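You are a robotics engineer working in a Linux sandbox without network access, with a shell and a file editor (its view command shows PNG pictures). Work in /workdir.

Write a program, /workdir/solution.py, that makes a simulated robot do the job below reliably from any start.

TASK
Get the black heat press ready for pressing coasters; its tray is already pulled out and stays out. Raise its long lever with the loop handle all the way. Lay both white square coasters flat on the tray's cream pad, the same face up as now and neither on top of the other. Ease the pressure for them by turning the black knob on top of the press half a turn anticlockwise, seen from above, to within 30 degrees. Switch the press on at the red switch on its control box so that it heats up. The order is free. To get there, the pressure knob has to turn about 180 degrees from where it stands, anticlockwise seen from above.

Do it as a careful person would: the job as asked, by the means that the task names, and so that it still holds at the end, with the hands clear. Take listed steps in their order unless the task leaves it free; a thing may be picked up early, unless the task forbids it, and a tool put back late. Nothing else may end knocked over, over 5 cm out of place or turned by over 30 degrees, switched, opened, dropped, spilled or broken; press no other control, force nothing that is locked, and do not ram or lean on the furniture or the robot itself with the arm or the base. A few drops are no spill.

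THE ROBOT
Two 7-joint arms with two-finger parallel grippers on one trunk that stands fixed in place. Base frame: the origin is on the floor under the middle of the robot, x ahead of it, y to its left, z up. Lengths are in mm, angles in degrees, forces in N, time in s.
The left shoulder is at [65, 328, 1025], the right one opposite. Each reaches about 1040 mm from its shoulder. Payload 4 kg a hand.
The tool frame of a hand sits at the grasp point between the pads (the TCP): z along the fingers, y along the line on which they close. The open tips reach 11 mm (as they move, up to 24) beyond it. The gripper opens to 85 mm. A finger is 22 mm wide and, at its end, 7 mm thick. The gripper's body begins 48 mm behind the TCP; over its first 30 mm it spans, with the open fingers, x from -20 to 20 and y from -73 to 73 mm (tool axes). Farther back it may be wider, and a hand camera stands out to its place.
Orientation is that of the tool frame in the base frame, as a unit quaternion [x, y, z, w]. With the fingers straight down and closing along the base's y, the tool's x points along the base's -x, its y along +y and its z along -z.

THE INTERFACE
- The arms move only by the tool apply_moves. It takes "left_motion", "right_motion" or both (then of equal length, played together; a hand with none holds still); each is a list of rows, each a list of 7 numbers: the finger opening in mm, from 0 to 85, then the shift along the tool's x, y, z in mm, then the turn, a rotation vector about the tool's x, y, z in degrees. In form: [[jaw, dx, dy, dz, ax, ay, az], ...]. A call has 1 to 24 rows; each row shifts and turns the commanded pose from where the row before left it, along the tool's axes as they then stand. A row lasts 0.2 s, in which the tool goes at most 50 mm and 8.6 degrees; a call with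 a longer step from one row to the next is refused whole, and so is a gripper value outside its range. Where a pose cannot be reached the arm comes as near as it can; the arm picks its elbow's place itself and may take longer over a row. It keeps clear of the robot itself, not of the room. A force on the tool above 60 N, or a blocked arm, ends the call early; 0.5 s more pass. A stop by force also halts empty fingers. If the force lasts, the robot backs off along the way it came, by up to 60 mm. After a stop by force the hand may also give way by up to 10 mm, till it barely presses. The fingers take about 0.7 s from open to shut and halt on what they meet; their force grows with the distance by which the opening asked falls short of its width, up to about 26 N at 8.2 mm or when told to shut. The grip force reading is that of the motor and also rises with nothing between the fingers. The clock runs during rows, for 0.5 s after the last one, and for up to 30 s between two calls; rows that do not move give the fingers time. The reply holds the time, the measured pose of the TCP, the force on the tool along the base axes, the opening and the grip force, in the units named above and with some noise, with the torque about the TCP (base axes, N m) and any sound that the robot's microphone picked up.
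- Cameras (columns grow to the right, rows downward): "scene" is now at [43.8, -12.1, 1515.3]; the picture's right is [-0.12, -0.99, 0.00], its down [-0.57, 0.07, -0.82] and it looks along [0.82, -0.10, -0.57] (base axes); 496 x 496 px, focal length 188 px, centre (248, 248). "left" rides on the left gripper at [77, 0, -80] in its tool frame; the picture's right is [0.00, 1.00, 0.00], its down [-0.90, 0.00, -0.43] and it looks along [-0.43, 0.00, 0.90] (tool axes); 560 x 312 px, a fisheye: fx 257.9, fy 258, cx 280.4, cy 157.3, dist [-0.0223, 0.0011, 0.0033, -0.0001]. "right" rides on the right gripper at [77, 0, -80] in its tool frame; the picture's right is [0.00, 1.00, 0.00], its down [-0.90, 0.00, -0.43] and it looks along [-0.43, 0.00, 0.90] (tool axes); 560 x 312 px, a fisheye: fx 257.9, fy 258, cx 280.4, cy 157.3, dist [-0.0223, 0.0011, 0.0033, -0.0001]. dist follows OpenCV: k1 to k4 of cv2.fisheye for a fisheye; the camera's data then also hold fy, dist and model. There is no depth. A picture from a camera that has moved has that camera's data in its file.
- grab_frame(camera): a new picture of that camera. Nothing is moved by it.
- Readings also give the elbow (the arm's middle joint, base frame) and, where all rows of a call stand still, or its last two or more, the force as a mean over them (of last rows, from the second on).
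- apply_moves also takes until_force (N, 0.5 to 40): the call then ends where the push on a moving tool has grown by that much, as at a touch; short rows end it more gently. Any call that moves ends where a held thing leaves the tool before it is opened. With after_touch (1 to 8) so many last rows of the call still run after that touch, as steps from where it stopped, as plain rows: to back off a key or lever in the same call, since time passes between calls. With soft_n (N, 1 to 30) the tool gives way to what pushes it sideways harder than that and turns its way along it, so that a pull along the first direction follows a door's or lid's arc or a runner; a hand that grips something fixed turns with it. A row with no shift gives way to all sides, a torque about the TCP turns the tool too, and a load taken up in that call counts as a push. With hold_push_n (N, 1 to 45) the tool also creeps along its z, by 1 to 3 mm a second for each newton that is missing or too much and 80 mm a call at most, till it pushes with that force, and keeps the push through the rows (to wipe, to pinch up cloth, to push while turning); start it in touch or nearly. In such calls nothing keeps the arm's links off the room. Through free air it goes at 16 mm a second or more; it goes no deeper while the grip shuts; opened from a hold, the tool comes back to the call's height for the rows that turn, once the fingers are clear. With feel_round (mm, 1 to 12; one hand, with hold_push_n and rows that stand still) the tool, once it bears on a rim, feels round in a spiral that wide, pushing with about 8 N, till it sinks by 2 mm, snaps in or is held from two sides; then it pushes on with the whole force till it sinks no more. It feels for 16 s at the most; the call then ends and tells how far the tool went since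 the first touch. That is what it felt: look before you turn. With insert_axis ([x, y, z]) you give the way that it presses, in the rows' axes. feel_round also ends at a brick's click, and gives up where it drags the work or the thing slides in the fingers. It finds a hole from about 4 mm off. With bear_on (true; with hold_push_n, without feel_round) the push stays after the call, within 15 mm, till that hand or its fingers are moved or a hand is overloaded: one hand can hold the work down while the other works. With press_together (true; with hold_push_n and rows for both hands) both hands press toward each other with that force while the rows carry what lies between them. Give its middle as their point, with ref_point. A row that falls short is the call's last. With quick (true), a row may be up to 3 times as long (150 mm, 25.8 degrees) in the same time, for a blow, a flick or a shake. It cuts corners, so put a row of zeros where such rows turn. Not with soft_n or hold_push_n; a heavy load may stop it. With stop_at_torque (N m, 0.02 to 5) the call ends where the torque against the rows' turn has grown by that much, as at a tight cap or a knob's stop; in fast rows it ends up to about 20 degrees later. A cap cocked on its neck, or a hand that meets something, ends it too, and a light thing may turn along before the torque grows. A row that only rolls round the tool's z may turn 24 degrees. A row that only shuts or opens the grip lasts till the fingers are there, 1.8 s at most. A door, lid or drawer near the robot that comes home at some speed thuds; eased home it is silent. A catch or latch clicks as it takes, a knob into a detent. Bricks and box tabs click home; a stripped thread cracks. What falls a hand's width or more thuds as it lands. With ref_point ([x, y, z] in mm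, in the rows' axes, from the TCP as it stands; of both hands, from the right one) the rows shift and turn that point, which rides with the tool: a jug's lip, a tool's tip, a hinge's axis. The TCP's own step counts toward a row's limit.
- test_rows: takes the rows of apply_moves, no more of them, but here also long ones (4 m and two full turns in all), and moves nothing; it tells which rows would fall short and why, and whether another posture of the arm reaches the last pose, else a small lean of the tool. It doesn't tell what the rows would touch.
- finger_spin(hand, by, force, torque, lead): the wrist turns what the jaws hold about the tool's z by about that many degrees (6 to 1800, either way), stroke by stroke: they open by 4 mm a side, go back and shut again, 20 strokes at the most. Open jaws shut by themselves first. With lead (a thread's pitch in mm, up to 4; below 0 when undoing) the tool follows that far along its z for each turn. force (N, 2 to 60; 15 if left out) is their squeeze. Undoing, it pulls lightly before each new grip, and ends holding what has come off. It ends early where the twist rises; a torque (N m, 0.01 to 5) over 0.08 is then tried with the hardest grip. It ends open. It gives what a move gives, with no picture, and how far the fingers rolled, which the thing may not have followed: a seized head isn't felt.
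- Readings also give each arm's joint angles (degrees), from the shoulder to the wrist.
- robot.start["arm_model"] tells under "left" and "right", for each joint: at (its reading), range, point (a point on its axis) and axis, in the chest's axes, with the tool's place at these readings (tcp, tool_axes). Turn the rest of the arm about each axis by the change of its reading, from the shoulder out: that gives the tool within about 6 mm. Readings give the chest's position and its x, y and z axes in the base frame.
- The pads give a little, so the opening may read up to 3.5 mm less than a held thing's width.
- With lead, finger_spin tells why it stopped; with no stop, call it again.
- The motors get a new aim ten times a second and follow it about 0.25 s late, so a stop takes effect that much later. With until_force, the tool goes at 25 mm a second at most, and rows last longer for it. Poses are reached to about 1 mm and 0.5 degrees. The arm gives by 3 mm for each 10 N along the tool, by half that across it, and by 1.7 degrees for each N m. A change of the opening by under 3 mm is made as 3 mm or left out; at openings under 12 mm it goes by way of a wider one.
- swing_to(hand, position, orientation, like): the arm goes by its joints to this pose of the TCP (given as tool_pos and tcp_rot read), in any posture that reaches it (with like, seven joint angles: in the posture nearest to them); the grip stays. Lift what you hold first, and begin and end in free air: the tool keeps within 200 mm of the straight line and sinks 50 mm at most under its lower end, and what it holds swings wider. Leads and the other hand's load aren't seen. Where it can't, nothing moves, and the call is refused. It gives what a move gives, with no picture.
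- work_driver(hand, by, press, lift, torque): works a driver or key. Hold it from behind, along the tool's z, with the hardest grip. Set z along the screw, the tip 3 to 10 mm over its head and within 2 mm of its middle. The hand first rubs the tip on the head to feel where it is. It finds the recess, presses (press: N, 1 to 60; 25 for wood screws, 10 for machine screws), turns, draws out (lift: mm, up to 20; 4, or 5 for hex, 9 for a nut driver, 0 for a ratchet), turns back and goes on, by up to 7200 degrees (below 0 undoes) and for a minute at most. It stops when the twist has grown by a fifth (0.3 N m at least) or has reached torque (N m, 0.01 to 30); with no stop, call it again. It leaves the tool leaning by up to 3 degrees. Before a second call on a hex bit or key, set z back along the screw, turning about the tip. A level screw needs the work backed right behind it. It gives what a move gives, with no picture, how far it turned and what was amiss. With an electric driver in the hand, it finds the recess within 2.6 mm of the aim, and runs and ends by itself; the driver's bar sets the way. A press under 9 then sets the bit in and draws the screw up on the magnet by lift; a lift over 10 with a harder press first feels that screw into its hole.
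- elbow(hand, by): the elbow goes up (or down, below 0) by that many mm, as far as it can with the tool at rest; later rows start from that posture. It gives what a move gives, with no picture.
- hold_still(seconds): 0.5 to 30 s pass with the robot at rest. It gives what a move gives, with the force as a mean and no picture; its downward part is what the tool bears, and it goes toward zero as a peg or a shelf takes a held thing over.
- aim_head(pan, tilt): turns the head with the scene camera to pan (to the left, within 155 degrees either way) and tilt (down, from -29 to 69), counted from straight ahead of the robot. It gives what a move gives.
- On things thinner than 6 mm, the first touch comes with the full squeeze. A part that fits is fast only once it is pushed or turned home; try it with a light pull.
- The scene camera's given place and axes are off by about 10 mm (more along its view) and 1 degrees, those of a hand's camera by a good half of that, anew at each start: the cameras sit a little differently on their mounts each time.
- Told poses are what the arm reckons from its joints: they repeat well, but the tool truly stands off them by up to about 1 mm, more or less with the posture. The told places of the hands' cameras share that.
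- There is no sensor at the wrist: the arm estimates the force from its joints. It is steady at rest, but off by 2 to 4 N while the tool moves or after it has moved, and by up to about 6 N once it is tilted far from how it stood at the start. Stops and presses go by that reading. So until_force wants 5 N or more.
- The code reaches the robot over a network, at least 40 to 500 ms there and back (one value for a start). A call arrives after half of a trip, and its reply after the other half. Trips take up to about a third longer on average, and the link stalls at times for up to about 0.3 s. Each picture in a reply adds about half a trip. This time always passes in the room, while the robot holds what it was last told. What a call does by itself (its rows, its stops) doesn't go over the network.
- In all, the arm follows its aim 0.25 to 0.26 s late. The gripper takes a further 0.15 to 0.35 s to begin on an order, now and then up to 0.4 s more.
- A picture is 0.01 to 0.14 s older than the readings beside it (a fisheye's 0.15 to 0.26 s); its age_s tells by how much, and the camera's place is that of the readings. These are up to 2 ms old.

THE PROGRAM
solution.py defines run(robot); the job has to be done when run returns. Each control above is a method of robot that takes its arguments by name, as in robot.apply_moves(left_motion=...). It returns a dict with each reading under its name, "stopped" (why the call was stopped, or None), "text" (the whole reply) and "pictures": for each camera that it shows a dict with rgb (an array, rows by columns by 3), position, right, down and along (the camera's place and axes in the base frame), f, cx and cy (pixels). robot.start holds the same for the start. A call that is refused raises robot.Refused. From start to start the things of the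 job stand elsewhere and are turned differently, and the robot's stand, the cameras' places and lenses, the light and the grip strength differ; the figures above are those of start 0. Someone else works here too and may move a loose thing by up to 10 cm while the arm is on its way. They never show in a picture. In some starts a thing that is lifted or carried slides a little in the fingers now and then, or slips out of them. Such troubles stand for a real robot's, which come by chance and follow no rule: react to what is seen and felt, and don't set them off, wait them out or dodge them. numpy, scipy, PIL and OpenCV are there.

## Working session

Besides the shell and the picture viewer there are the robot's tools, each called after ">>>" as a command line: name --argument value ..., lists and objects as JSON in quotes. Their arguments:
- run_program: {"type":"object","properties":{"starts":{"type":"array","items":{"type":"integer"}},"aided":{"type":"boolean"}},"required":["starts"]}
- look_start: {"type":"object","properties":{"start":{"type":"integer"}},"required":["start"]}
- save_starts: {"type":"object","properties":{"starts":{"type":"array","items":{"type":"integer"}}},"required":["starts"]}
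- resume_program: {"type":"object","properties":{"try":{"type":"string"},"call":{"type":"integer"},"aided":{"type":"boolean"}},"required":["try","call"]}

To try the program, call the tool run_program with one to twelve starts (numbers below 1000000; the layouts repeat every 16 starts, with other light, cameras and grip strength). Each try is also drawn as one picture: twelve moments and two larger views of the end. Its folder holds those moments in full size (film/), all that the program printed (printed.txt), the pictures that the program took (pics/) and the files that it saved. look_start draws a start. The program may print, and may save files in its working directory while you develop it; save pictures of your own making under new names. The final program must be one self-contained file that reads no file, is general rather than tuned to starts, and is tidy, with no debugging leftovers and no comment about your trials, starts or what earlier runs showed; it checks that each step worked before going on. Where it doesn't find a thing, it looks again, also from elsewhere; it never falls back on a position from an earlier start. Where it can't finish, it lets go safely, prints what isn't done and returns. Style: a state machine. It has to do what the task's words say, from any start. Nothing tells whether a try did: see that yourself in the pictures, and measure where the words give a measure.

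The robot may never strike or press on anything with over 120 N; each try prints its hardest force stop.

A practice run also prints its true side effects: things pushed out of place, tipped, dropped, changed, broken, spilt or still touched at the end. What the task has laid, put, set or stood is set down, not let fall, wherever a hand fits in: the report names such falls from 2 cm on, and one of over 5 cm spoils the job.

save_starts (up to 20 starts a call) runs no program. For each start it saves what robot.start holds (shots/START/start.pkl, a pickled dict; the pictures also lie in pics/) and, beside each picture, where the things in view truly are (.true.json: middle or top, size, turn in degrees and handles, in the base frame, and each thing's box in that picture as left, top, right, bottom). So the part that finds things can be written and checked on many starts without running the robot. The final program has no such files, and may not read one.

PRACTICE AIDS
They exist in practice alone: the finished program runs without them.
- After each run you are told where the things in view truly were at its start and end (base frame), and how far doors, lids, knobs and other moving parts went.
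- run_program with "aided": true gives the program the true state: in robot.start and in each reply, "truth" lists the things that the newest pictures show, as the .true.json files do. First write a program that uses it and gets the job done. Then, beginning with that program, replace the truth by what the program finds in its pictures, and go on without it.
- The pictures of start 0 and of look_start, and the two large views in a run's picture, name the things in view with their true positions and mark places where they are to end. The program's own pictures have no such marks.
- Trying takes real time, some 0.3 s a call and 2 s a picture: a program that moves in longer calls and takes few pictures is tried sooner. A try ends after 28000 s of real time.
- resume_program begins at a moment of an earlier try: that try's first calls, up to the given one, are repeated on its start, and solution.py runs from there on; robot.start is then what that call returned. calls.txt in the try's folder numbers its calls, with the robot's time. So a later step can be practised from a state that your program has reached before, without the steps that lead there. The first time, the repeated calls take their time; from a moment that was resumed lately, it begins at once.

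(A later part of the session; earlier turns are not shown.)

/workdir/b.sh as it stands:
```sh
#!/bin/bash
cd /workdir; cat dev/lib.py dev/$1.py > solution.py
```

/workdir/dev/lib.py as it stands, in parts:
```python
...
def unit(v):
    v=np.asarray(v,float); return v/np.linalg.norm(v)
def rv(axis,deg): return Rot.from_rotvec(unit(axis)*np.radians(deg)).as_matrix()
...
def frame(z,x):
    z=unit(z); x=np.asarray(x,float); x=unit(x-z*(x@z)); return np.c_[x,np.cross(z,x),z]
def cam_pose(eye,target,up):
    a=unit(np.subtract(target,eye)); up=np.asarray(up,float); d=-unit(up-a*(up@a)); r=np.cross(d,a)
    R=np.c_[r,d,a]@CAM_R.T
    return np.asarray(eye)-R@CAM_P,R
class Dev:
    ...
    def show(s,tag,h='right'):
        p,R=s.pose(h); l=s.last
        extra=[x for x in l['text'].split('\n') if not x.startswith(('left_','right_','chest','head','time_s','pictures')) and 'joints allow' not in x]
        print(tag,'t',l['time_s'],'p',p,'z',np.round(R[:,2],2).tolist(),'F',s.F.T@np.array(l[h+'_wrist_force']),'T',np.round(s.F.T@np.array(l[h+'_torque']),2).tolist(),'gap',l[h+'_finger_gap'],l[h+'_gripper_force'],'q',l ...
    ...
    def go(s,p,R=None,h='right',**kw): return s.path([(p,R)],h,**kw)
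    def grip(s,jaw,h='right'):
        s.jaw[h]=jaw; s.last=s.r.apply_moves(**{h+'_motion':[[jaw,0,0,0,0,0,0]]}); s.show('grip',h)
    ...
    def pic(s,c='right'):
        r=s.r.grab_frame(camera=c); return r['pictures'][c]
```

View /workdir/dev/a.png

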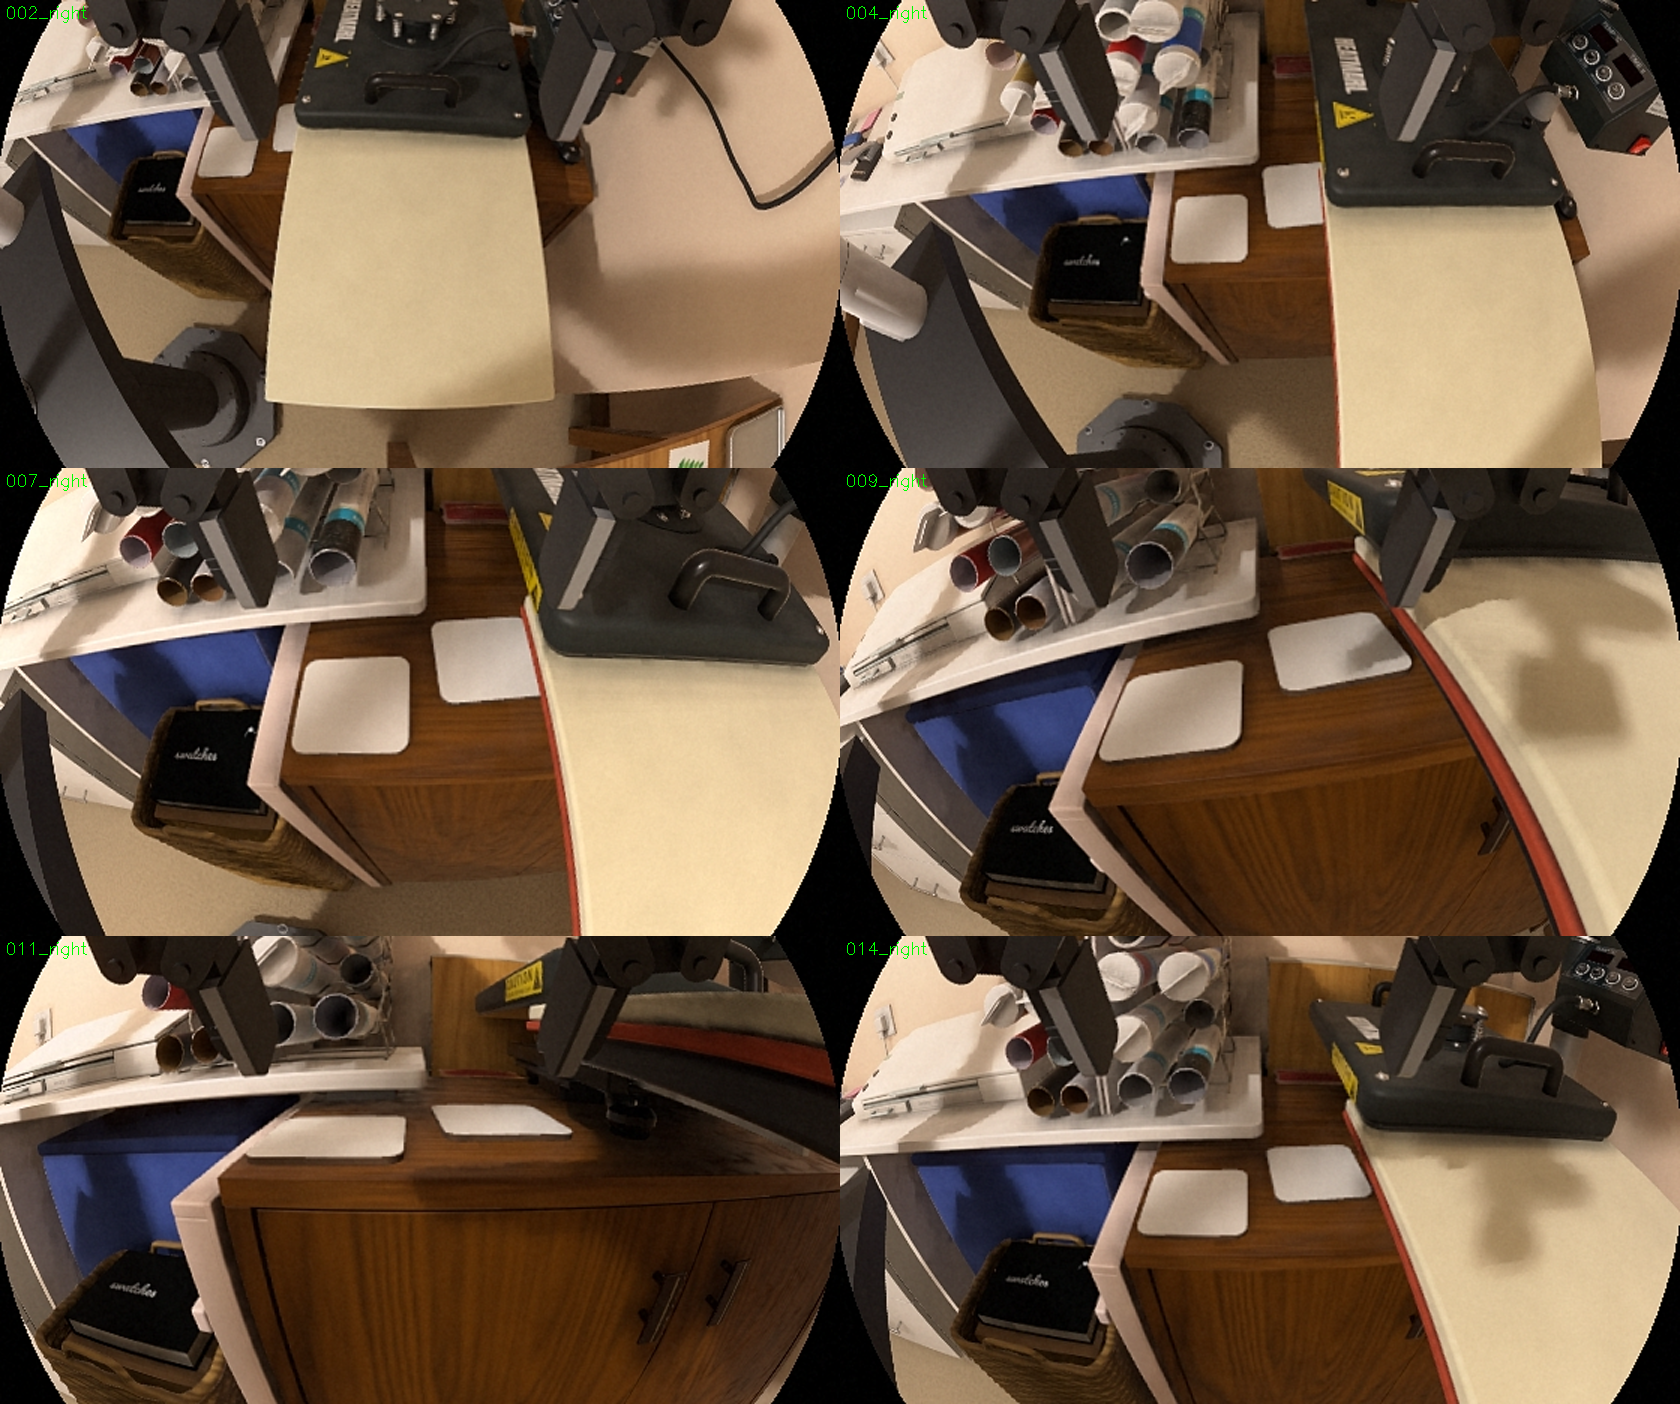

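View /workdir/dev/b.png

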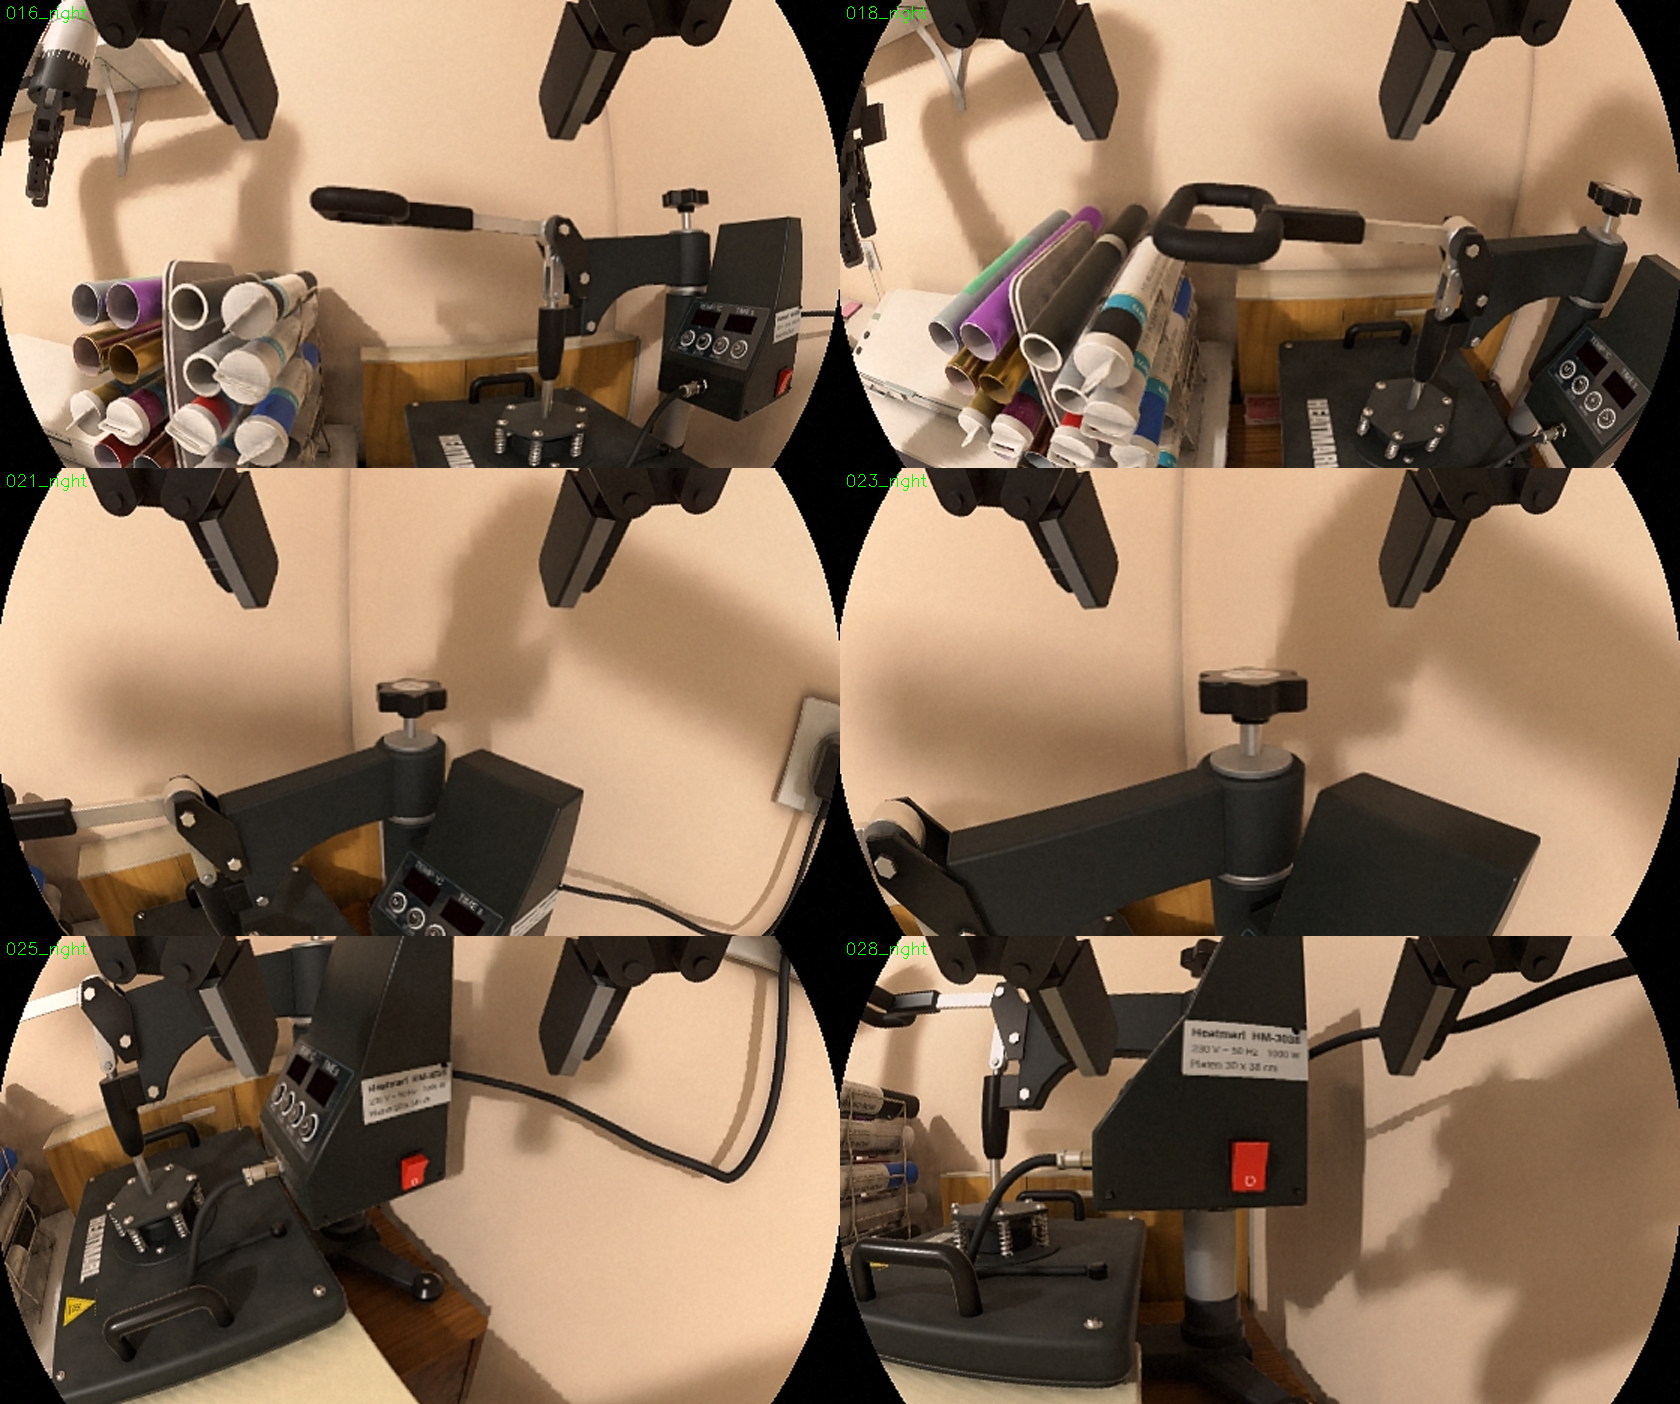

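View /workdir/dev/c.png

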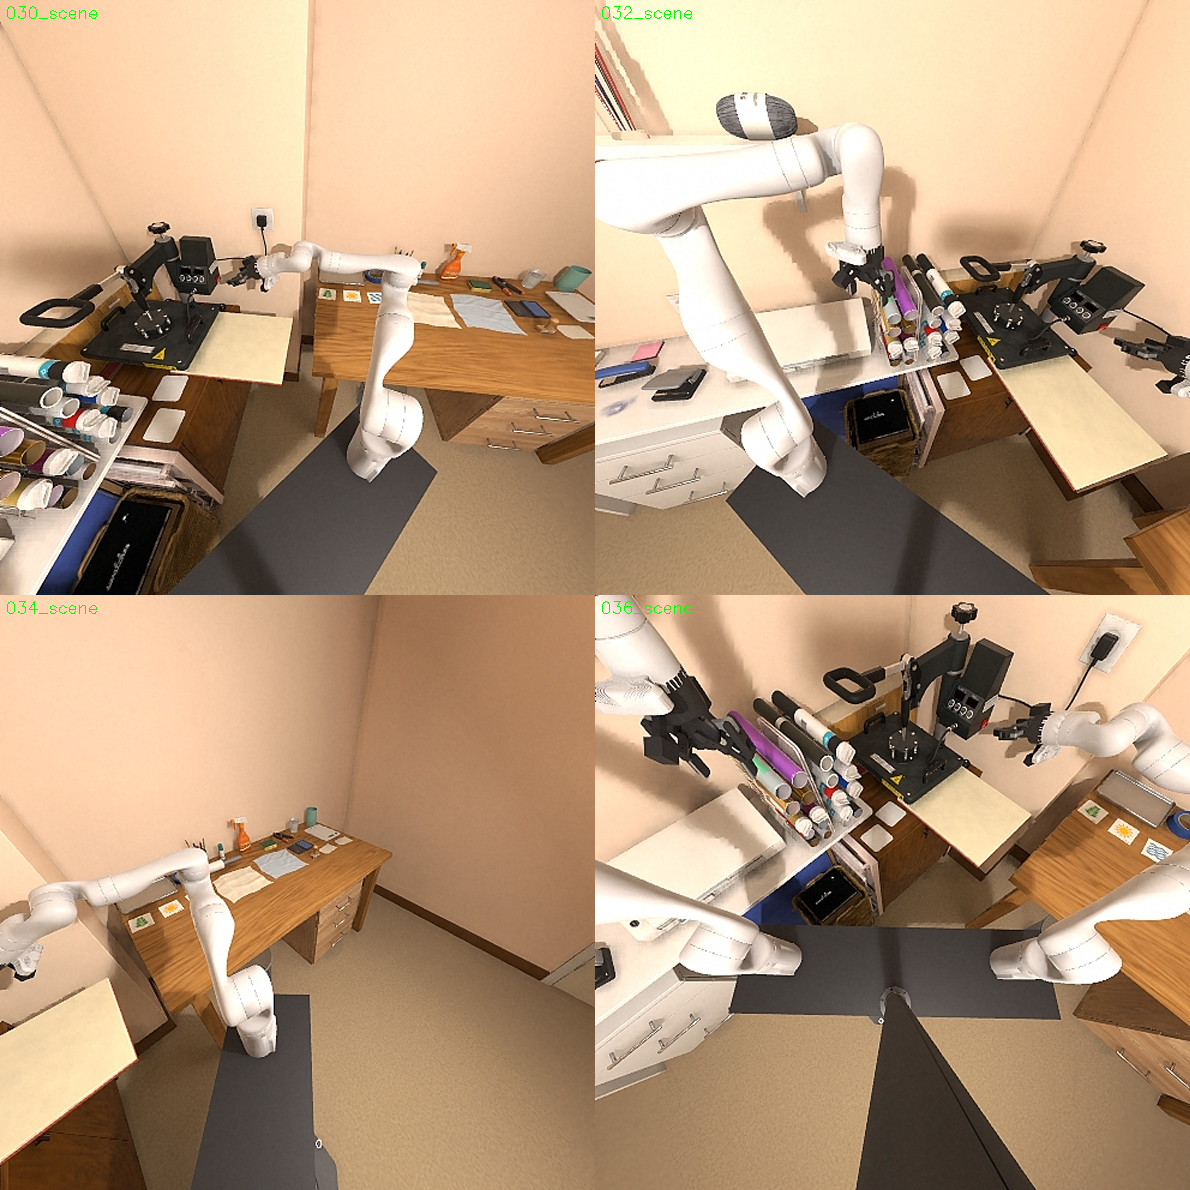

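```bash
cd /workdir; cat > dev/geo.py <<'E'
import json,numpy as np,cv2
from scipy.spatial.transform import Rotation as Rot
np.set_printoptions(precision=1,suppress=True,linewidth=160)
O=np.array([549,-278.3,0]);F=Rot.from_euler('z',44.7,degrees=True).as_matrix()
def load(f,local=True,O=O,F=F):
    f=f[:-4] if f.endswith('.png') else f
    c=json.load(open(f+'.json')); c['bgr']=cv2.imread(f+'.png'); c['rgb']=c['bgr'][:,:,::-1].copy()
    c['R']=np.c_[c['right'],c['down'],c['along']]; c['p']=np.array(c['position'])
    if local: c['R']=F.T@c['R']; c['p']=F.T@(c['p']-O)
    return c
def proj(c,P):
    X=(np.asarray(P,float)-c['p'])@c['R']
    if 'dist' in c:
        r=np.hypot(X[...,0],X[...,1])+1e-9; t=np.arctan2(r,X[...,2]); k=c['dist']
        td=t*(1+k[0]*t**2+k[1]*t**4+k[2]*t**6+k[3]*t**8)
        return np.stack([c['cx']+c['f']*td*X[...,0]/r,c['cy']+c['fy']*td*X[...,1]/r],-1)
    return np.stack([c['cx']+c['f']*X[...,0]/X[...,2],c['cy']+c['f']*X[...,1]/X[...,2]],-1)
def ray(c,uv):
    uv=np.asarray(uv,float); x=(uv[...,0]-c['cx'])/c['f']; y=(uv[...,1]-c['cy'])/c.get('fy',c['f'])
    if 'dist' in c:
        td=np.hypot(x,y)+1e-12; t=td.copy(); k=c['dist']
        for _ in range(8): t=td/(1+k[0]*t**2+k[1]*t**4+k[2]*t**6+k[3]*t**8)
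        d=np.stack([np.sin(t)*x/td,np.sin(t)*y/td,np.cos(t)],-1)
    else:
        d=np.stack([x,y,np.ones_like(x)],-1); d/=np.linalg.norm(d,axis=-1,keepdims=True)
    return d@c['R'].T
def tri(obs):
    A=np.zeros((3,3));b=np.zeros(3)
    for c,uv in obs:
        d=ray(c,uv);M=np.eye(3)-np.outer(d,d);A+=M;b+=M@c['p']
    P=np.linalg.solve(A,b); return P,[round(float(np.linalg.norm(proj(c,P)-uv)),1) for c,uv in obs]
def ortho(c,axis,val,r1,r2,s=2,grid=50):
    # axis 2: rows u (down = -u), cols -v ; axis 0: rows z, cols -v ; axis 1: rows z, cols u
    a=np.arange(r1[1],r1[0],-1/s); b=np.arange(r2[1],r2[0],-1/s)
    A,B=np.meshgrid(a,b,indexing='ij'); V=np.full_like(A,val)
    P=np.stack({2:[A,B,V],0:[V,B,A],1:[B,V,A]}[axis],-1)
    uv=proj(c,P).astype(np.float32); im=cv2.remap(c['bgr'],uv[...,0],uv[...,1],cv2.INTER_CUBIC)
    if grid:
      ov=im.copy()
      for g in range(-1000,2000,grid):
        if r1[0]<g<r1[1]: y=int((r1[1]-g)*s); cv2.line(ov,(0,y),(5000,y),(0,255,0),1); cv2.putText(im,str(g),(2,y-2),0,.4,(0,255,255),1); cv2.putText(ov,str(g),(2,y-2),0,.4,(0,255,255),1)
        if r2[0]<g<r2[1]: x=int((r2[1]-g)*s); cv2.line(ov,(x,0),(x,5000),(0,255,0),1); cv2.putText(im,str(g),(x+2,12),0,.4,(0,255,255),1); cv2.putText(ov,str(g),(x+2,12),0,.4,(0,255,255),1)
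      im=cv2.addWeighted(im,.65,ov,.35,0)
    return im
E
cat > dev/t.py <<'E'
from geo import *
L=lambda n:load(f'/workdir/runs/004_start0/pics/{n:03d}_right')
a=np.hstack([ortho(L(n),2,720,(100,380),(60,420),1.5) for n in (7,9,14)])
b=np.hstack([ortho(L(n),2,812,(-220,260),(-180,180),1.5) for n in (2,4,7)])
cv2.imwrite('a.png',np.vstack([a,b]))
def P(n,x,y):
    # from sheet coordinates
    idx={2:0,4:1,7:2,9:3,11:4,14:5,16:0,18:1,21:2,23:3,25:4,28:5}[n]
    x-=840*(idx%2); y-=468*(idx//2); return L(n),np.array([559-((x+.5)/1.5-.5),311-((y+.5)/1.5-.5)])
print('table corner top',tri([P(7,425,598),P(9,1257,597),P(11,425,1071),P(14,1260,1122),P(4,1257,152)]))
print('table corner bot',tri([P(7,423,612),P(9,1257,614),P(11,425,1088),P(14,1260,1137)]))
print('cab corner',tri([P(7,281,778),P(9,1087,787),P(11,220,1177),P(14,1126,1258)]))
print('cab corner low',tri([P(9,1087,805),P(11,220,1205),P(14,1126,1270)]))
print('pink corner',tri([P(7,249,781),P(9,1050,806),P(11,172,1199),P(14,1093,1264)]))
print('platen screw',tri([P(2,306,100),P(4,1343,173),P(14,1384,1077)]))
print('platen screw2',tri([P(2,517,115),P(4,1554,182),P(14,1604,1110),P(25,319,1291),P(28,1093,1323)]))
print('pad corner',tri([P(2,266,399),P(2,266,399)[0:2]] + []) if 0 else '')
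print('pivot bolt',tri([P(16,564,230),P(18,1464,244),P(21,187,818),P(23,886,866),P(25,89,993),P(28,1013,1002)]))
print('box top corner near back',tri([P(16,798,218),P(21,582,790),P(23,1539,835)]))
print('box top corner far front',tri([P(21,461,754),P(23,1328,783),P(16,718,222)]))
print('box bottom near back',tri([P(25,446,1183),P(28,1306,1203),P(16,793,396)]))
print('box bottom near front',tri([P(25,318,1229),P(28,1094,1207),P(16,741,417)]))
print('switch O',tri([P(25,415,1181),P(28,1250,1181)]))
print('switch tl',tri([P(25,403,1163),P(28,1233,1142)]))
print('switch tr',tri([P(25,425,1156),P(28,1269,1142)]))
print('knob top',tri([P(21,411,685),P(23,1253,675),P(16,685,191),P(18,1616,189)]))
print('cord low',tri([P(21,728,933),P(25,730,1178),P(2,763,208)]))
E
cd dev; python3 t.py
```

```text
table corner top (array([316.1, 225.8, 757.9]), [0.8, 2.5, 0.5, 1.6, 1.1])
table corner bot (array([312.1, 226.5, 743.4]), [0.5, 1.5, 1.0, 1.4])
cab corner (array([157.1, 338.9, 723.6]), [1.0, 3.6, 1.4, 3.0])
cab corner low (array([154.4, 342.5, 709.1]), [2.7, 0.9, 1.8])
pink corner (array([156.7, 376.1, 709.8]), [1.3, 0.3, 2.0, 1.8])
platen screw (array([210.8, 138.5, 852.8]), [0.2, 0.9, 1.0])
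platen screw2 (array([ 206.1, -119.4,  848.1]), [0.5, 0.1, 2.5, 1.2, 3.7])
pad corner 
pivot bolt (array([ 361.6,    3.7, 1102.7]), [2.4, 2.1, 3.2, 6.5, 3.2, 6.1])
box top corner near back (array([ 207.2, -243.6, 1111.4]), [1.0, 1.1, 3.7])
box top corner far front (array([ 315.6, -216.8, 1112.2]), [2.0, 2.3, 2.1])
box bottom near back (array([ 195.3, -239. ,  917.8]), [1.6, 2.6, 1.6])
box bottom near front (array([ 199.5, -128.5,  921.1]), [0.9, 2.0, 0.8])
switch O (array([ 197.5, -209.2,  932. ]), [0.2, 0.3])
switch tl (array([ 197. , -199.5,  952.2]), [0.8, 1.1])
switch tr (array([ 196.3, -218.3,  952. ]), [1.1, 1.5])
knob top (array([ 379. , -215.5, 1159.6]), [0.8, 1.6, 0.1, 0.6])
cord low (array([  25.1, -331.4,  983.2]), [9.1, 9.8, 1.8])
```

View /workdir/dev/a.png

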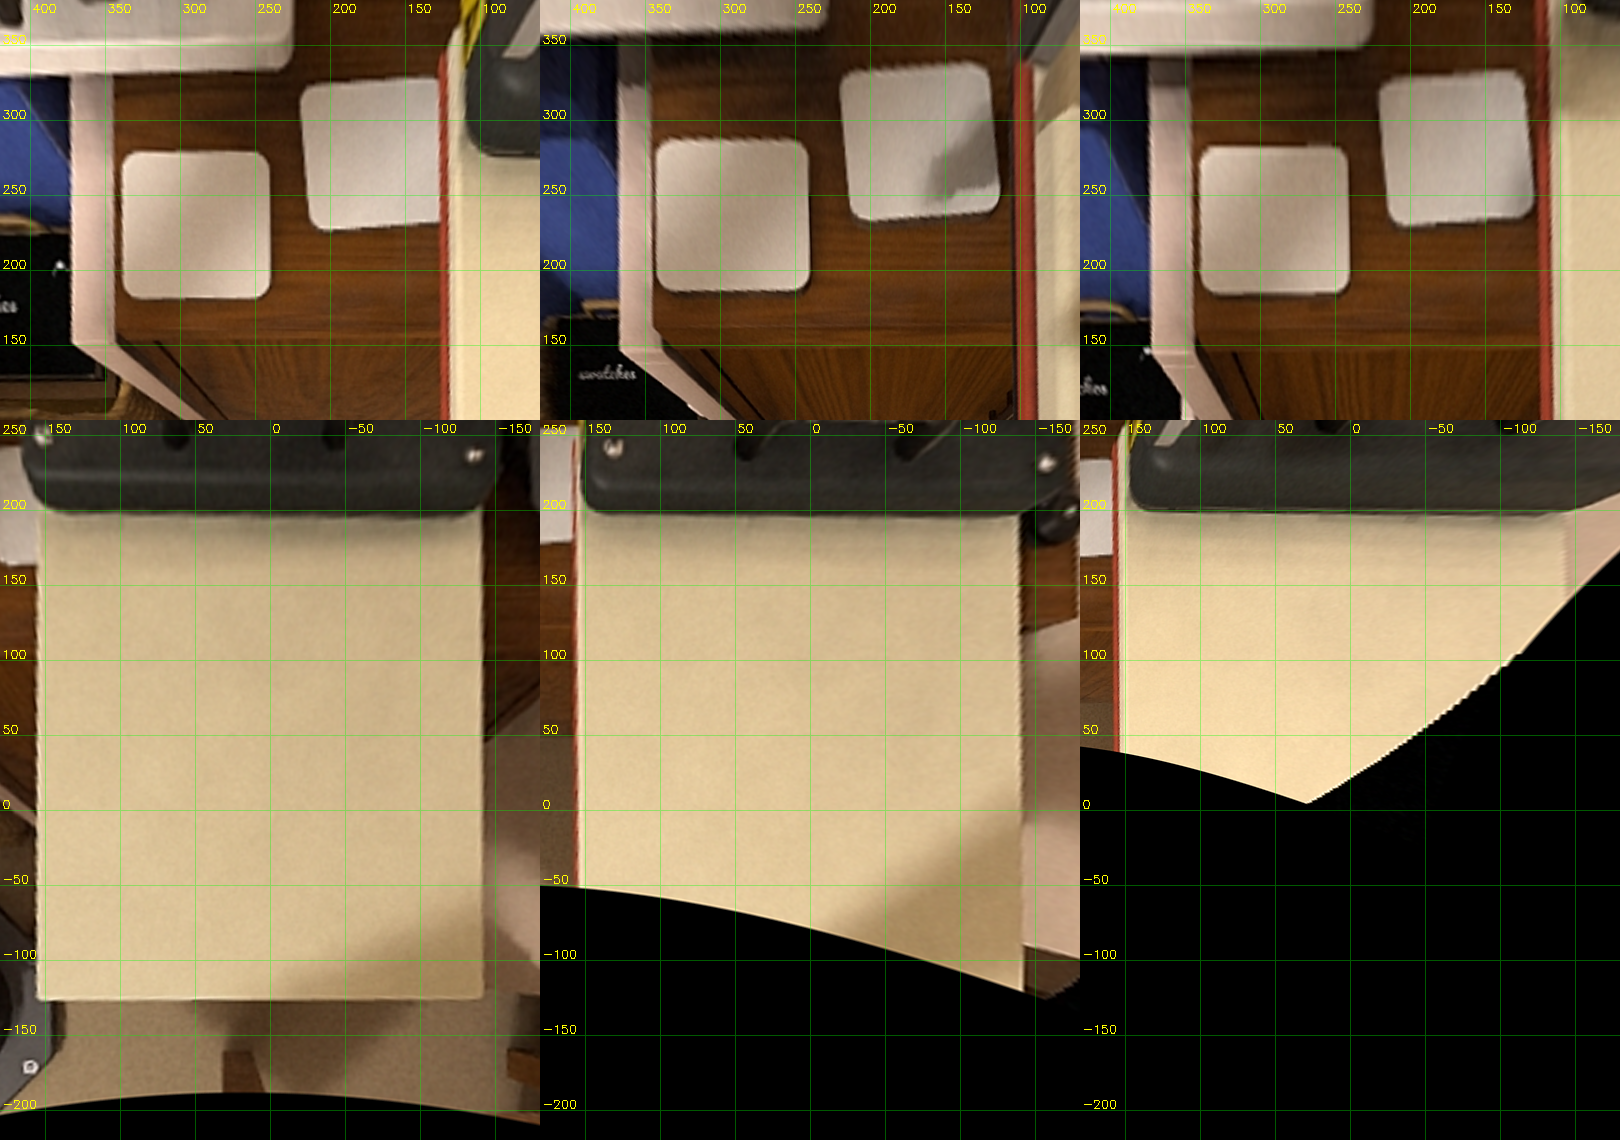

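```bash
cd /workdir/dev; cat > kin.py <<'E'
import numpy as np,pickle
from scipy.spatial.transform import Rotation as Rot
from geo import O,F
from lib import frame,unit,rv,cam_pose
S=pickle.load(open('/workdir/shots/0/start.pkl','rb'))
def rod(a,t):
    K=np.array([[0,-a[2],a[1]],[a[2],0,-a[0]],[-a[1],a[0],0]]); return np.eye(3)+np.sin(t)*K+(1-np.cos(t))*K@K
class Arm:
    def __init__(s,h,O=O):
        m=S['arm_model'][h]; c=np.array(S['chest position'])
        s.q0=np.array(m['at']); s.lim=np.array(m['range'])
        s.pt=(np.array(m['point'])+c-O)@F; s.ax=np.array([unit(a) for a in m['axis']])@F
        s.tcp=(np.array(m['tcp'])+c-O)@F; s.R=F.T@np.array(m['tool_axes']).T
    def fk(s,q):
        R=np.eye(3);t=np.zeros(3);P=[];A=[]
        for i in range(7):
            P.append(R@s.pt[i]+t);A.append(R@s.ax[i])
            r=rod(s.ax[i],np.radians(q[i]-s.q0[i])); t=t+R@(s.pt[i]-r@s.pt[i]); R=R@r
        return R@s.tcp+t,R@s.R,np.array(P),np.array(A)
    def ik(s,p,R,q,lim=True,it=60):
        q=np.array(q,float)
        for _ in range(it):
            a,B,P,A=s.fk(q); e=np.r_[(p-a)/300,Rot.from_matrix(R@B.T).as_rotvec()]
            if np.linalg.norm(e)<1e-3: return q,True
            J=np.r_[np.cross(A,a-P).T/300,A.T]
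            dq=J.T@np.linalg.solve(J@J.T+1e-3*np.eye(6),e); dq*=min(1,.4/np.abs(dq).max())
            q+=np.degrees(dq)
            if lim: q=np.clip(q,s.lim[:,0],s.lim[:,1])
        return q,False
    def all(s,p,R,n=150,seed=0):
        g=np.random.default_rng(seed); out=[]
        for _ in range(n):
            q,ok=s.ik(np.array(p,float),R,g.uniform(s.lim[:,0],s.lim[:,1]))
            if ok: out.append(q)
        return out
E
cat > t.py <<'E'
from geo import *
c=load('/workdir/runs/004_start0/pics/036_scene',local=False)
def hit(c,x,y,z):
    d=ray(c,[x,y]); return c['p']+d*(z-c['p'][2])/d[2]
for x,y in((745,926),(1045,930),(730,1012),(1060,1018),(900,928)): print(hit(c,(x-595)/1.2,(y-595)/1.2,740))
c=load('/workdir/runs/004_start0/pics/030_scene');c2=load('/workdir/runs/004_start0/pics/036_scene')
for z in (720,750):print('desk',hit(c,312/1.2,370/1.2,z),hit(c,314/1.2,283/1.2,z),hit(c,590/1.2,408/1.2,z))
print('wall corner',hit(c,300/1.2,383/1.2,0), 'plug', F.T@(np.array([776,-494,1160])-O), 'press',F.T@(np.array([877,-79,914])-O))
from kin import *
A=Arm('right')
print(A.pt[1],Arm('left').pt[1])
print(A.fk([151.5, -53.8, 83.7, 129.2, 86.0, 56.6, 114.2])[0],A.fk([151.5, -53.8, 83.7, 129.2, 86.0, 56.6, 114.2])[2][3])
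def rep(A,p,R,tag):
    print(tag,p)
    sols=A.all(p,R,80)
    sols=[q for q in sols if q[1]<0]
    sols.sort(key=lambda q:(q[5]>0,q[0]))
    for q in sols[::max(1,len(sols)//12)]:
        P=A.fk(q)[2]; print('  ',q,'el',P[3],'wr',P[5],'base',O+F@P[5])
rep(A,(145,260,722),frame((1,0,0),(0,1,0)),'pinch cam+v')
rep(A,(-145,0,815),frame((1,0,0),(0,1,0)),'place cam+v')
rep(A,(50,165,815),frame((0,-1,0),(1,0,0)),'place side')
E
python3 t.py
```

```text
[170. 483. 740.]
[ 156.7 -495.4  740. ]
[-80.3 466.6 740. ]
[ -95.6 -476.2  740. ]
[163.3 -24.1 740. ]
desk [-235.2   31.2  720. ] [-220.8 -545.   720. ] [-1190.7    88.    720. ]
desk [-234.8   50.1  750. ] [-221.  -504.1  750. ] [-1153.9   104.7   750. ]
wall corner [-163.4 -310.4    0. ] plug [   9.6 -313.  1160. ] press [373.3 -89.1 914. ]
[-378.9  305.6 1024.8] [  82.6  771.5 1024.8]
[ 57.5 230.5 919.7] [-276.4  -11.  1278.5]
pinch cam+v (145, 260, 722)
   [-105.7 -111.3 -141.2  119.6  -38.3 -110.1   28.9] el [-52.6 514.8 868.5] wr [-164.6  260.   722.2] base [ 249.2 -209.3  722.2]
   [ -86.8 -126.  -128.2  119.3  -50.4  -87.7    8.6] el [-172.   570.3  773.3] wr [-164.4  260.1  722.2] base [ 249.2 -209.   722.2]
   [ -86.8 -126.  -128.2  119.3  -50.4  -87.7    8.6] el [-172.   570.3  773.3] wr [-164.4  260.2  722.2] base [ 249.2 -209.   722.2]
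   [ 148.  -126.   137.3  121.5   60.8  -67.7  167.6] el [-289.   -22.7  781. ] wr [-164.5  259.8  721.9] base [ 249.4 -209.3  721.9]
   [ 159.4 -116.8  144.1  121.4   58.6  -82.5  157.3] el [-210.6  -28.3  838.6] wr [-164.5  259.9  721.8] base [ 249.2 -209.3  721.8]
   [ 148.  -126.   137.3  121.6 -119.3   67.7  -12.3] el [-289.   -22.7  781. ] wr [-164.5  259.9  722.2] base [ 249.3 -209.2  722.2]
   [ 148.  -126.   137.3  121.6 -119.3   67.7  -12.3] el [-289.   -22.7  781. ] wr [-164.5  259.9  722.2] base [ 249.3 -209.2  722.2]
   [ 148.  -126.   137.3  121.6 -119.3   67.7  -12.3] el [-289.   -22.7  781. ] wr [-164.5  259.9  722.2] base [ 249.3 -209.2  722.2]
   [ 157.5 -118.3  142.8  121.5 -120.9   80.1  -20.8] el [-224.2  -29.5  828.9] wr [-164.5  260.1  722.2] base [ 249.1 -209.1  722.2]
place cam+v (-145, 0, 815)
   [  63.1 -126.   108.6  121.7 -133.2  -36.    -8.8] el [-706.2  185.8  782.5] wr [-454.6    0.1  815.3] base [ 225.8 -598.1  815.3]
   [  64.7 -121.6  112.1  121.7 -141.8  -32.1   -0.4] el [-718.8  170.3  809.2] wr [-454.5    0.1  815.2] base [ 225.9 -597.9  815.2]
   [  70.3 -110.1  121.5  121.6 -175.   -26.5   32.4] el [-735.6  122.2  885.2] wr [-454.5   -0.   815.2] base [ 226.  -598.   815.2]
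   [  72.  -107.3  124.1  121.5  175.   -26.7   42.2] el [-735.5  108.6  905.1] wr [-454.5   -0.1  815.1] base [ 226.  -598.   815.1]
   [ 79.2 -97.5 134.1 121.3 144.8 -33.3  71.9] el [-719.3   57.5  974.5] wr [-454.5   -0.1  815.1] base [ 226.  -598.1  815.1]
   [113.  -78.2 175.  120.3 108.4 -79.2 105.8] el [-519.1  -82.1 1111.5] wr [-454.4   -0.2  815. ] base [ 226.2 -598.   815. ]
   [ 121.6  -77.7 -175.   120.   104.9  -90.2  108.3] el [-459.3  -97.4 1113.9] wr [-454.6   -0.1  815. ] base [ 225.9 -598.2  815. ]
   [  63.1 -126.   108.7  121.6   46.7   36.   171.4] el [-706.2  185.8  782.4] wr [-454.6   -0.1  814.9] base [ 225.9 -598.1  814.9]
   [  63.1 -126.   108.7  121.6   46.7   36.   171.4] el [-706.2  185.8  782.4] wr [-454.6   -0.1  814.9] base [ 225.9 -598.1  814.9]
   [  63.8 -124.   110.3  121.6   43.    34.1  175. ] el [-712.3  178.9  794.5] wr [-454.5    0.   814.8] base [ 225.9 -598.   814.8]
   [  70.4 -109.9  121.9  121.5    3.9   26.5 -146.5] el [-735.6  121.   887.1] wr [-454.5    0.1  814.8] base [ 225.9 -597.9  814.8]
   [  79.1  -97.6  134.1  121.4  -35.    33.2 -108.2] el [-719.6   58.   974. ] wr [-454.6    0.2  815. ] base [ 225.7 -597.9  815. ]
   [112.8 -78.2 174.8 120.5 -71.6  78.9 -74.1] el [-520.9  -81.5 1111.4] wr [-454.5    0.3  815.2] base [ 225.7 -597.8  815.2]
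   [ 135.2  -80.  -159.2  119.7  -79.8  108.1  -68.8] el [-362.6 -107.3 1095.8] wr [-454.5    0.2  815. ] base [ 225.8 -597.8  815. ]
   [ 141.5  -82.4 -151.8  119.5  -82.1  117.   -67.9] el [-317.2 -105.2 1077.5] wr [-454.5    0.2  815. ] base [ 225.8 -597.8  815. ]
place side (50, 165, 815)
   [-120.6  -76.6  175.    93.7 -104.9  -97.3   98.2] el [   7.2  428.6 1123.1] wr [ 49.8 474.6 815. ] base [250.6  94.1 815. ]
   [-120.6  -76.6  175.    93.7 -104.9  -97.3   98.2] el [   7.2  428.6 1123.1] wr [ 49.8 474.7 815. ] base [250.5  94.1 815. ]
   [ -93.2  -83.4 -143.    92.6 -135.4  -65.6  118.8] el [ -84.9  600.4 1069.5] wr [ 49.9 474.5 814.9] base [250.7  94.  814.9]
   [ -74.  -126.   -80.5   91.8  139.8  -65.7 -170.4] el [-231.5  607.6  772.3] wr [ 50.1 474.6 815.1] base [250.8  94.3 815.1]
   [-120.6  -76.6  175.    93.6   75.1   97.3  -81.7] el [   7.2  428.6 1123. ] wr [ 50.2 474.6 815. ] base [250.8  94.4 815. ]
   [-113.9  -76.3 -175.    93.3   69.3   89.1  -78.5] el [  -9.8  473.4 1123.6] wr [ 50.3 474.4 815. ] base [251.1  94.2 815. ]
   [-100.3  -79.5 -154.4   92.7   54.9   73.4  -69. ] el [ -54.9  559.4 1098.9] wr [ 50.2 474.5 815. ] base [250.9  94.3 815. ]
   [ -88.4  -87.2 -134.7   92.3   35.5   60.7  -53.8] el [-108.3  625.3 1040.9] wr [ 50.2 474.5 815.1] base [250.9  94.3 815.1]
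   [ -78.4 -100.9 -113.    92.     4.8   53.7  -27.9] el [-171.   660.3  939.4] wr [ 50.1 474.5 815.1] base [250.9  94.2 815.1]
   [ -74.1 -114.4  -95.7   91.9  -21.8   57.2   -5.2] el [-211.3  646.7  845.2] wr [ 50.1 474.5 815.2] base [250.8  94.2 815.2]
   [ -73.8 -124.   -83.3   91.9  -37.2   63.9    7.4] el [-229.   616.1  784.4] wr [ 50.  474.5 815.2] base [250.8  94.2 815.2]
```

```bash
cd /workdir; cat > dev/e2.py <<'E'
def run(robot):
    d=Dev(robot,o=(0,0),ang=0); d.show('start')
    # left camera looks at right hand
    p,R=cam_pose((380,130,1260),(380,-200,1260),(0,0,-1))
    d.go((380,200,1250),None,h='left')
    d.go(p,R,h='left')
    d.go((380,-150,1200),None)
    D=frame((0,0,-1),(-1,0,0))
    d.pic('left'); d.grip(0); d.pic('left'); d.pic('right')
    d.go((380,-150,1200),rv(Z,-90)@D); d.pic('left')
    d.grip(40); d.pic('left'); d.pic('right'); d.grip(85); d.pic('left'); d.pic('right')
E
./b.sh e2
```

```text
(no output)
```

>>> run_program --starts '[0]'

```text
start 0: the program ran to its end; ended at 18 s after 15 calls; force stops 0; side effects: press lever was not taken as far as it goes; picture: runs/005_start0/film.png
truly, at the start (base frame, mm): heat press lever middle [704.0, 98.0, 1115.0], turned to -0.0 degrees (shut 0.0, open 75.0); blank coaster middle [509.0, 78.0, 722.0], turned -45.0 degrees; heat press pad top [549.0, -278.0, 812.0], turned -45.0 degrees; blank coaster middle [624.0, 28.0, 722.0], turned -41.0 degrees; pressure knob middle [969.0, -170.0, 1145.0], turned to -0.0 degrees (shut -270.0, open 270.0); red power switch middle [839.0, -292.0, 937.0], turned to -0.0 degrees (shut 0.0, open 22.0); pearl vinyl roll middle [545.0, 401.0, 1018.0], turned -45.0 degrees; roll end cap middle [413.0, 269.0, 908.0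], turned -45.0 degrees; opal vinyl roll middle [582.0, 365.0, 1021.0], turned -45.0 degrees; pale vinyl roll middle [541.0, 398.0, 965.0], turned -45.0 degrees; roll end cap middle [451.0, 233.0, 909.0], turned -45.0 degrees; bronze vinyl roll middle [577.0, 361.0, 965.0], turned -45.0 degrees; glitter gold vinyl roll middle [529.0, 385.0, 908.0], turned -45.0 degrees; satin black vinyl roll middle [634.0, 302.0, 1027.0], turned -45.0 degrees; roll end cap middle [555.0, 140.0, 1027.0], turned -45.0 degrees; glitter purple vinyl roll middle [567.0, 350.0, 909.0], turned -45.0 degrees
truly, at the end (base frame, mm): heat press lever middle [704.0, 98.0, 1115.0], turned to -0.0 degrees (shut 0.0, open 75.0); blank coaster middle [509.0, 78.0, 722.0], turned -45.0 degrees; heat press pad top [549.0, -278.0, 812.0], turned -45.0 degrees; blank coaster middle [624.0, 28.0, 722.0], turned -41.0 degrees; pressure knob middle [969.0, -170.0, 1145.0], turned to -0.0 degrees (shut -270.0, open 270.0); red power switch middle [839.0, -292.0, 937.0], turned to -0.0 degrees (shut 0.0, open 22.0); roll end cap middle [555.0, 140.0, 1027.0], turned -45.0 degrees; roll end cap middle [546.0, 136.0, 973.0], turned -45.0 degrees; roll end cap middle [507.0, 174.0, 917.0], turned -45.0 degrees; roll end cap middle [553.0, 134.0, 911.0], turned -45.0 degrees; roll end cap middle [451.0, 233.0, 909.0], turned -45.0 degrees
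truly, parts that move: heat press lever turns from 0 (shut) to 75 (open) degrees: -0 at the start, -0 to -0 on the way, -0 at the end; pressure knob turns from -270 (shut) to 270 (open) degrees: -0 at the start, -0 to -0 on the way, -0 at the end; red power switch turns from 0 (shut) to 22 (open) degrees: -0 at the start, -0 to -0 on the way, -0 at the end; heat press tray slides from 0 (shut) to 310 (open) mm: 310 at the start, 310 to 310 on the way, 310 at the end
start t 0.0 p [ 373.6 -335.  1129.1] z [0.0, 0.0, -1.0] F [0. 0. 0.] T [0.0, 0.0, 0.0] gap 85.2 0.1 q [116.9, -42.0, 60.0, 92.7, 37.4, 107.4, 128.2] el [ 193.  -574.1 1341. ] stop None []
mv t 1.6 p [ 379.7  200.4 1250.5] z [-0.0, 0.0, -1.0] F [ 0.7 -0.2  0.1] T [-0.11, 0.12, -0.26] gap 85.2 0.0 q [145.3, -21.8, 87.9, 62.2, 24.5, 116.5, 133.9] el [ 189.9  406.  1418.1] stop None []
mv t 5.2 p [ 380.7   23.5 1295.2] z [-0.0, -0.9, -0.43] F [ 0.9  0.9 -0.4] T [0.08, 0.03, -0.41] gap 85.2 0.1 q [153.1, -68.1, 32.4, 92.8, 56.9, 75.5, 175.5] el [ 410.1  499.9 1184.8] stop None []
mv t 6.9 p [ 380.1 -149.9 1200.5] z [-0.0, -0.0, -1.0] F [ 0.7 -0.4 -1.3] T [-0.16, -0.19, 0.06] gap 85.2 0.1 q [153.2, -27.0, 85.1, 70.6, 28.7, 109.6, 121.6] el [ 231.  -403.  1402.9] stop None []
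grip t 9.2 p [ 380.1 -149.8 1200.7] z [0.0, 0.0, -1.0] F [ 0.1 -0.1 -2.6] T [-0.18, -0.35, 0.08] gap 0.0 19.5 q [152.9, -27.0, 84.8, 70.7, 28.7, 109.4, 121.7] el [ 229.8 -405.  1403. ] stop None []
mv t 12.9 p [ 380.1 -150.1 1199.3] z [-0.0, 0.0, -1.0] F [-0.8  1.5  0.1] T [-0.4, -0.1, 0.1] gap 0.0 19.4 q [156.1, -14.5, 110.7, 70.8, 13.8, 103.6, 48.5] el [ 156.9 -357.2 1433.9] stop None []
grip t 15.0 p [ 380.1 -150.2 1199.2] z [-0.0, 0.0, -1.0] F [-0.7  1.5 -0.1] T [-0.39, -0.1, 0.09] gap 40.0 0.0 q [156.0, -14.5, 110.7, 70.9, 13.8, 103.6, 48.7] el [ 157.  -357.9 1433.9] stop None []
grip t 17.4 p [ 380.1 -150.2 1199.2] z [-0.0, 0.0, -1.0] F [-0.8  1.6  0. ] T [-0.42, -0.1, 0.11] gap 85.2 0.0 q [156.0, -14.5, 110.7, 70.9, 13.8, 103.6, 48.7] el [ 157.  -357.9 1433.9] stop None []
```

```bash
cd /workdir/dev; cat > t.py <<'E'
from geo import *
import glob
fs=sorted(glob.glob('/workdir/runs/005_start0/pics/*left.png'))[1:]
ims=[ortho(load(f,local=False),1,-150,(230,530),(1160,1560),1.2,grid=20) if 0 else None for f in fs]
def o(f):
    c=load(f,local=False); c['p']=c['p']-np.array([380,-150,1200])
    s=1.8
    z=np.arange(340,-40,-1/s);x=np.arange(-130,100,1/s); A,B=np.meshgrid(z,x,indexing='ij')
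    uv=proj(c,np.stack([B,0*A,A],-1)).astype(np.float32); im=cv2.remap(c['bgr'],uv[...,0],uv[...,1],cv2.INTER_CUBIC)
    im=(255*(im/255.)**.6).astype(np.uint8); ov=im.copy()
    for g in range(-120,340,20):
        y=int((340-g)*s); cv2.line(ov,(0,y),(900,y),(0,255,0),1); cv2.putText(im,str(g),(0,y),0,.35,(255,0,0),1)
        xx=int((g+130)*s); cv2.line(ov,(xx,0),(xx,900),(0,255,0),1); cv2.putText(im,str(g),(xx,10),0,.3,(255,0,0),1)
    return cv2.addWeighted(im,.8,ov,.2,0)
a=np.hstack([o(f) for f in fs[1:]])
b=np.hstack([cv2.imread(f) for f in sorted(glob.glob('/workdir/runs/005_start0/pics/*right.png'))[1:]])
b=cv2.resize(b,(a.shape[1],312))
cv2.imwrite('a.png',np.vstack([a,b]))
E
python3 t.py
```

```text
(no output)
```

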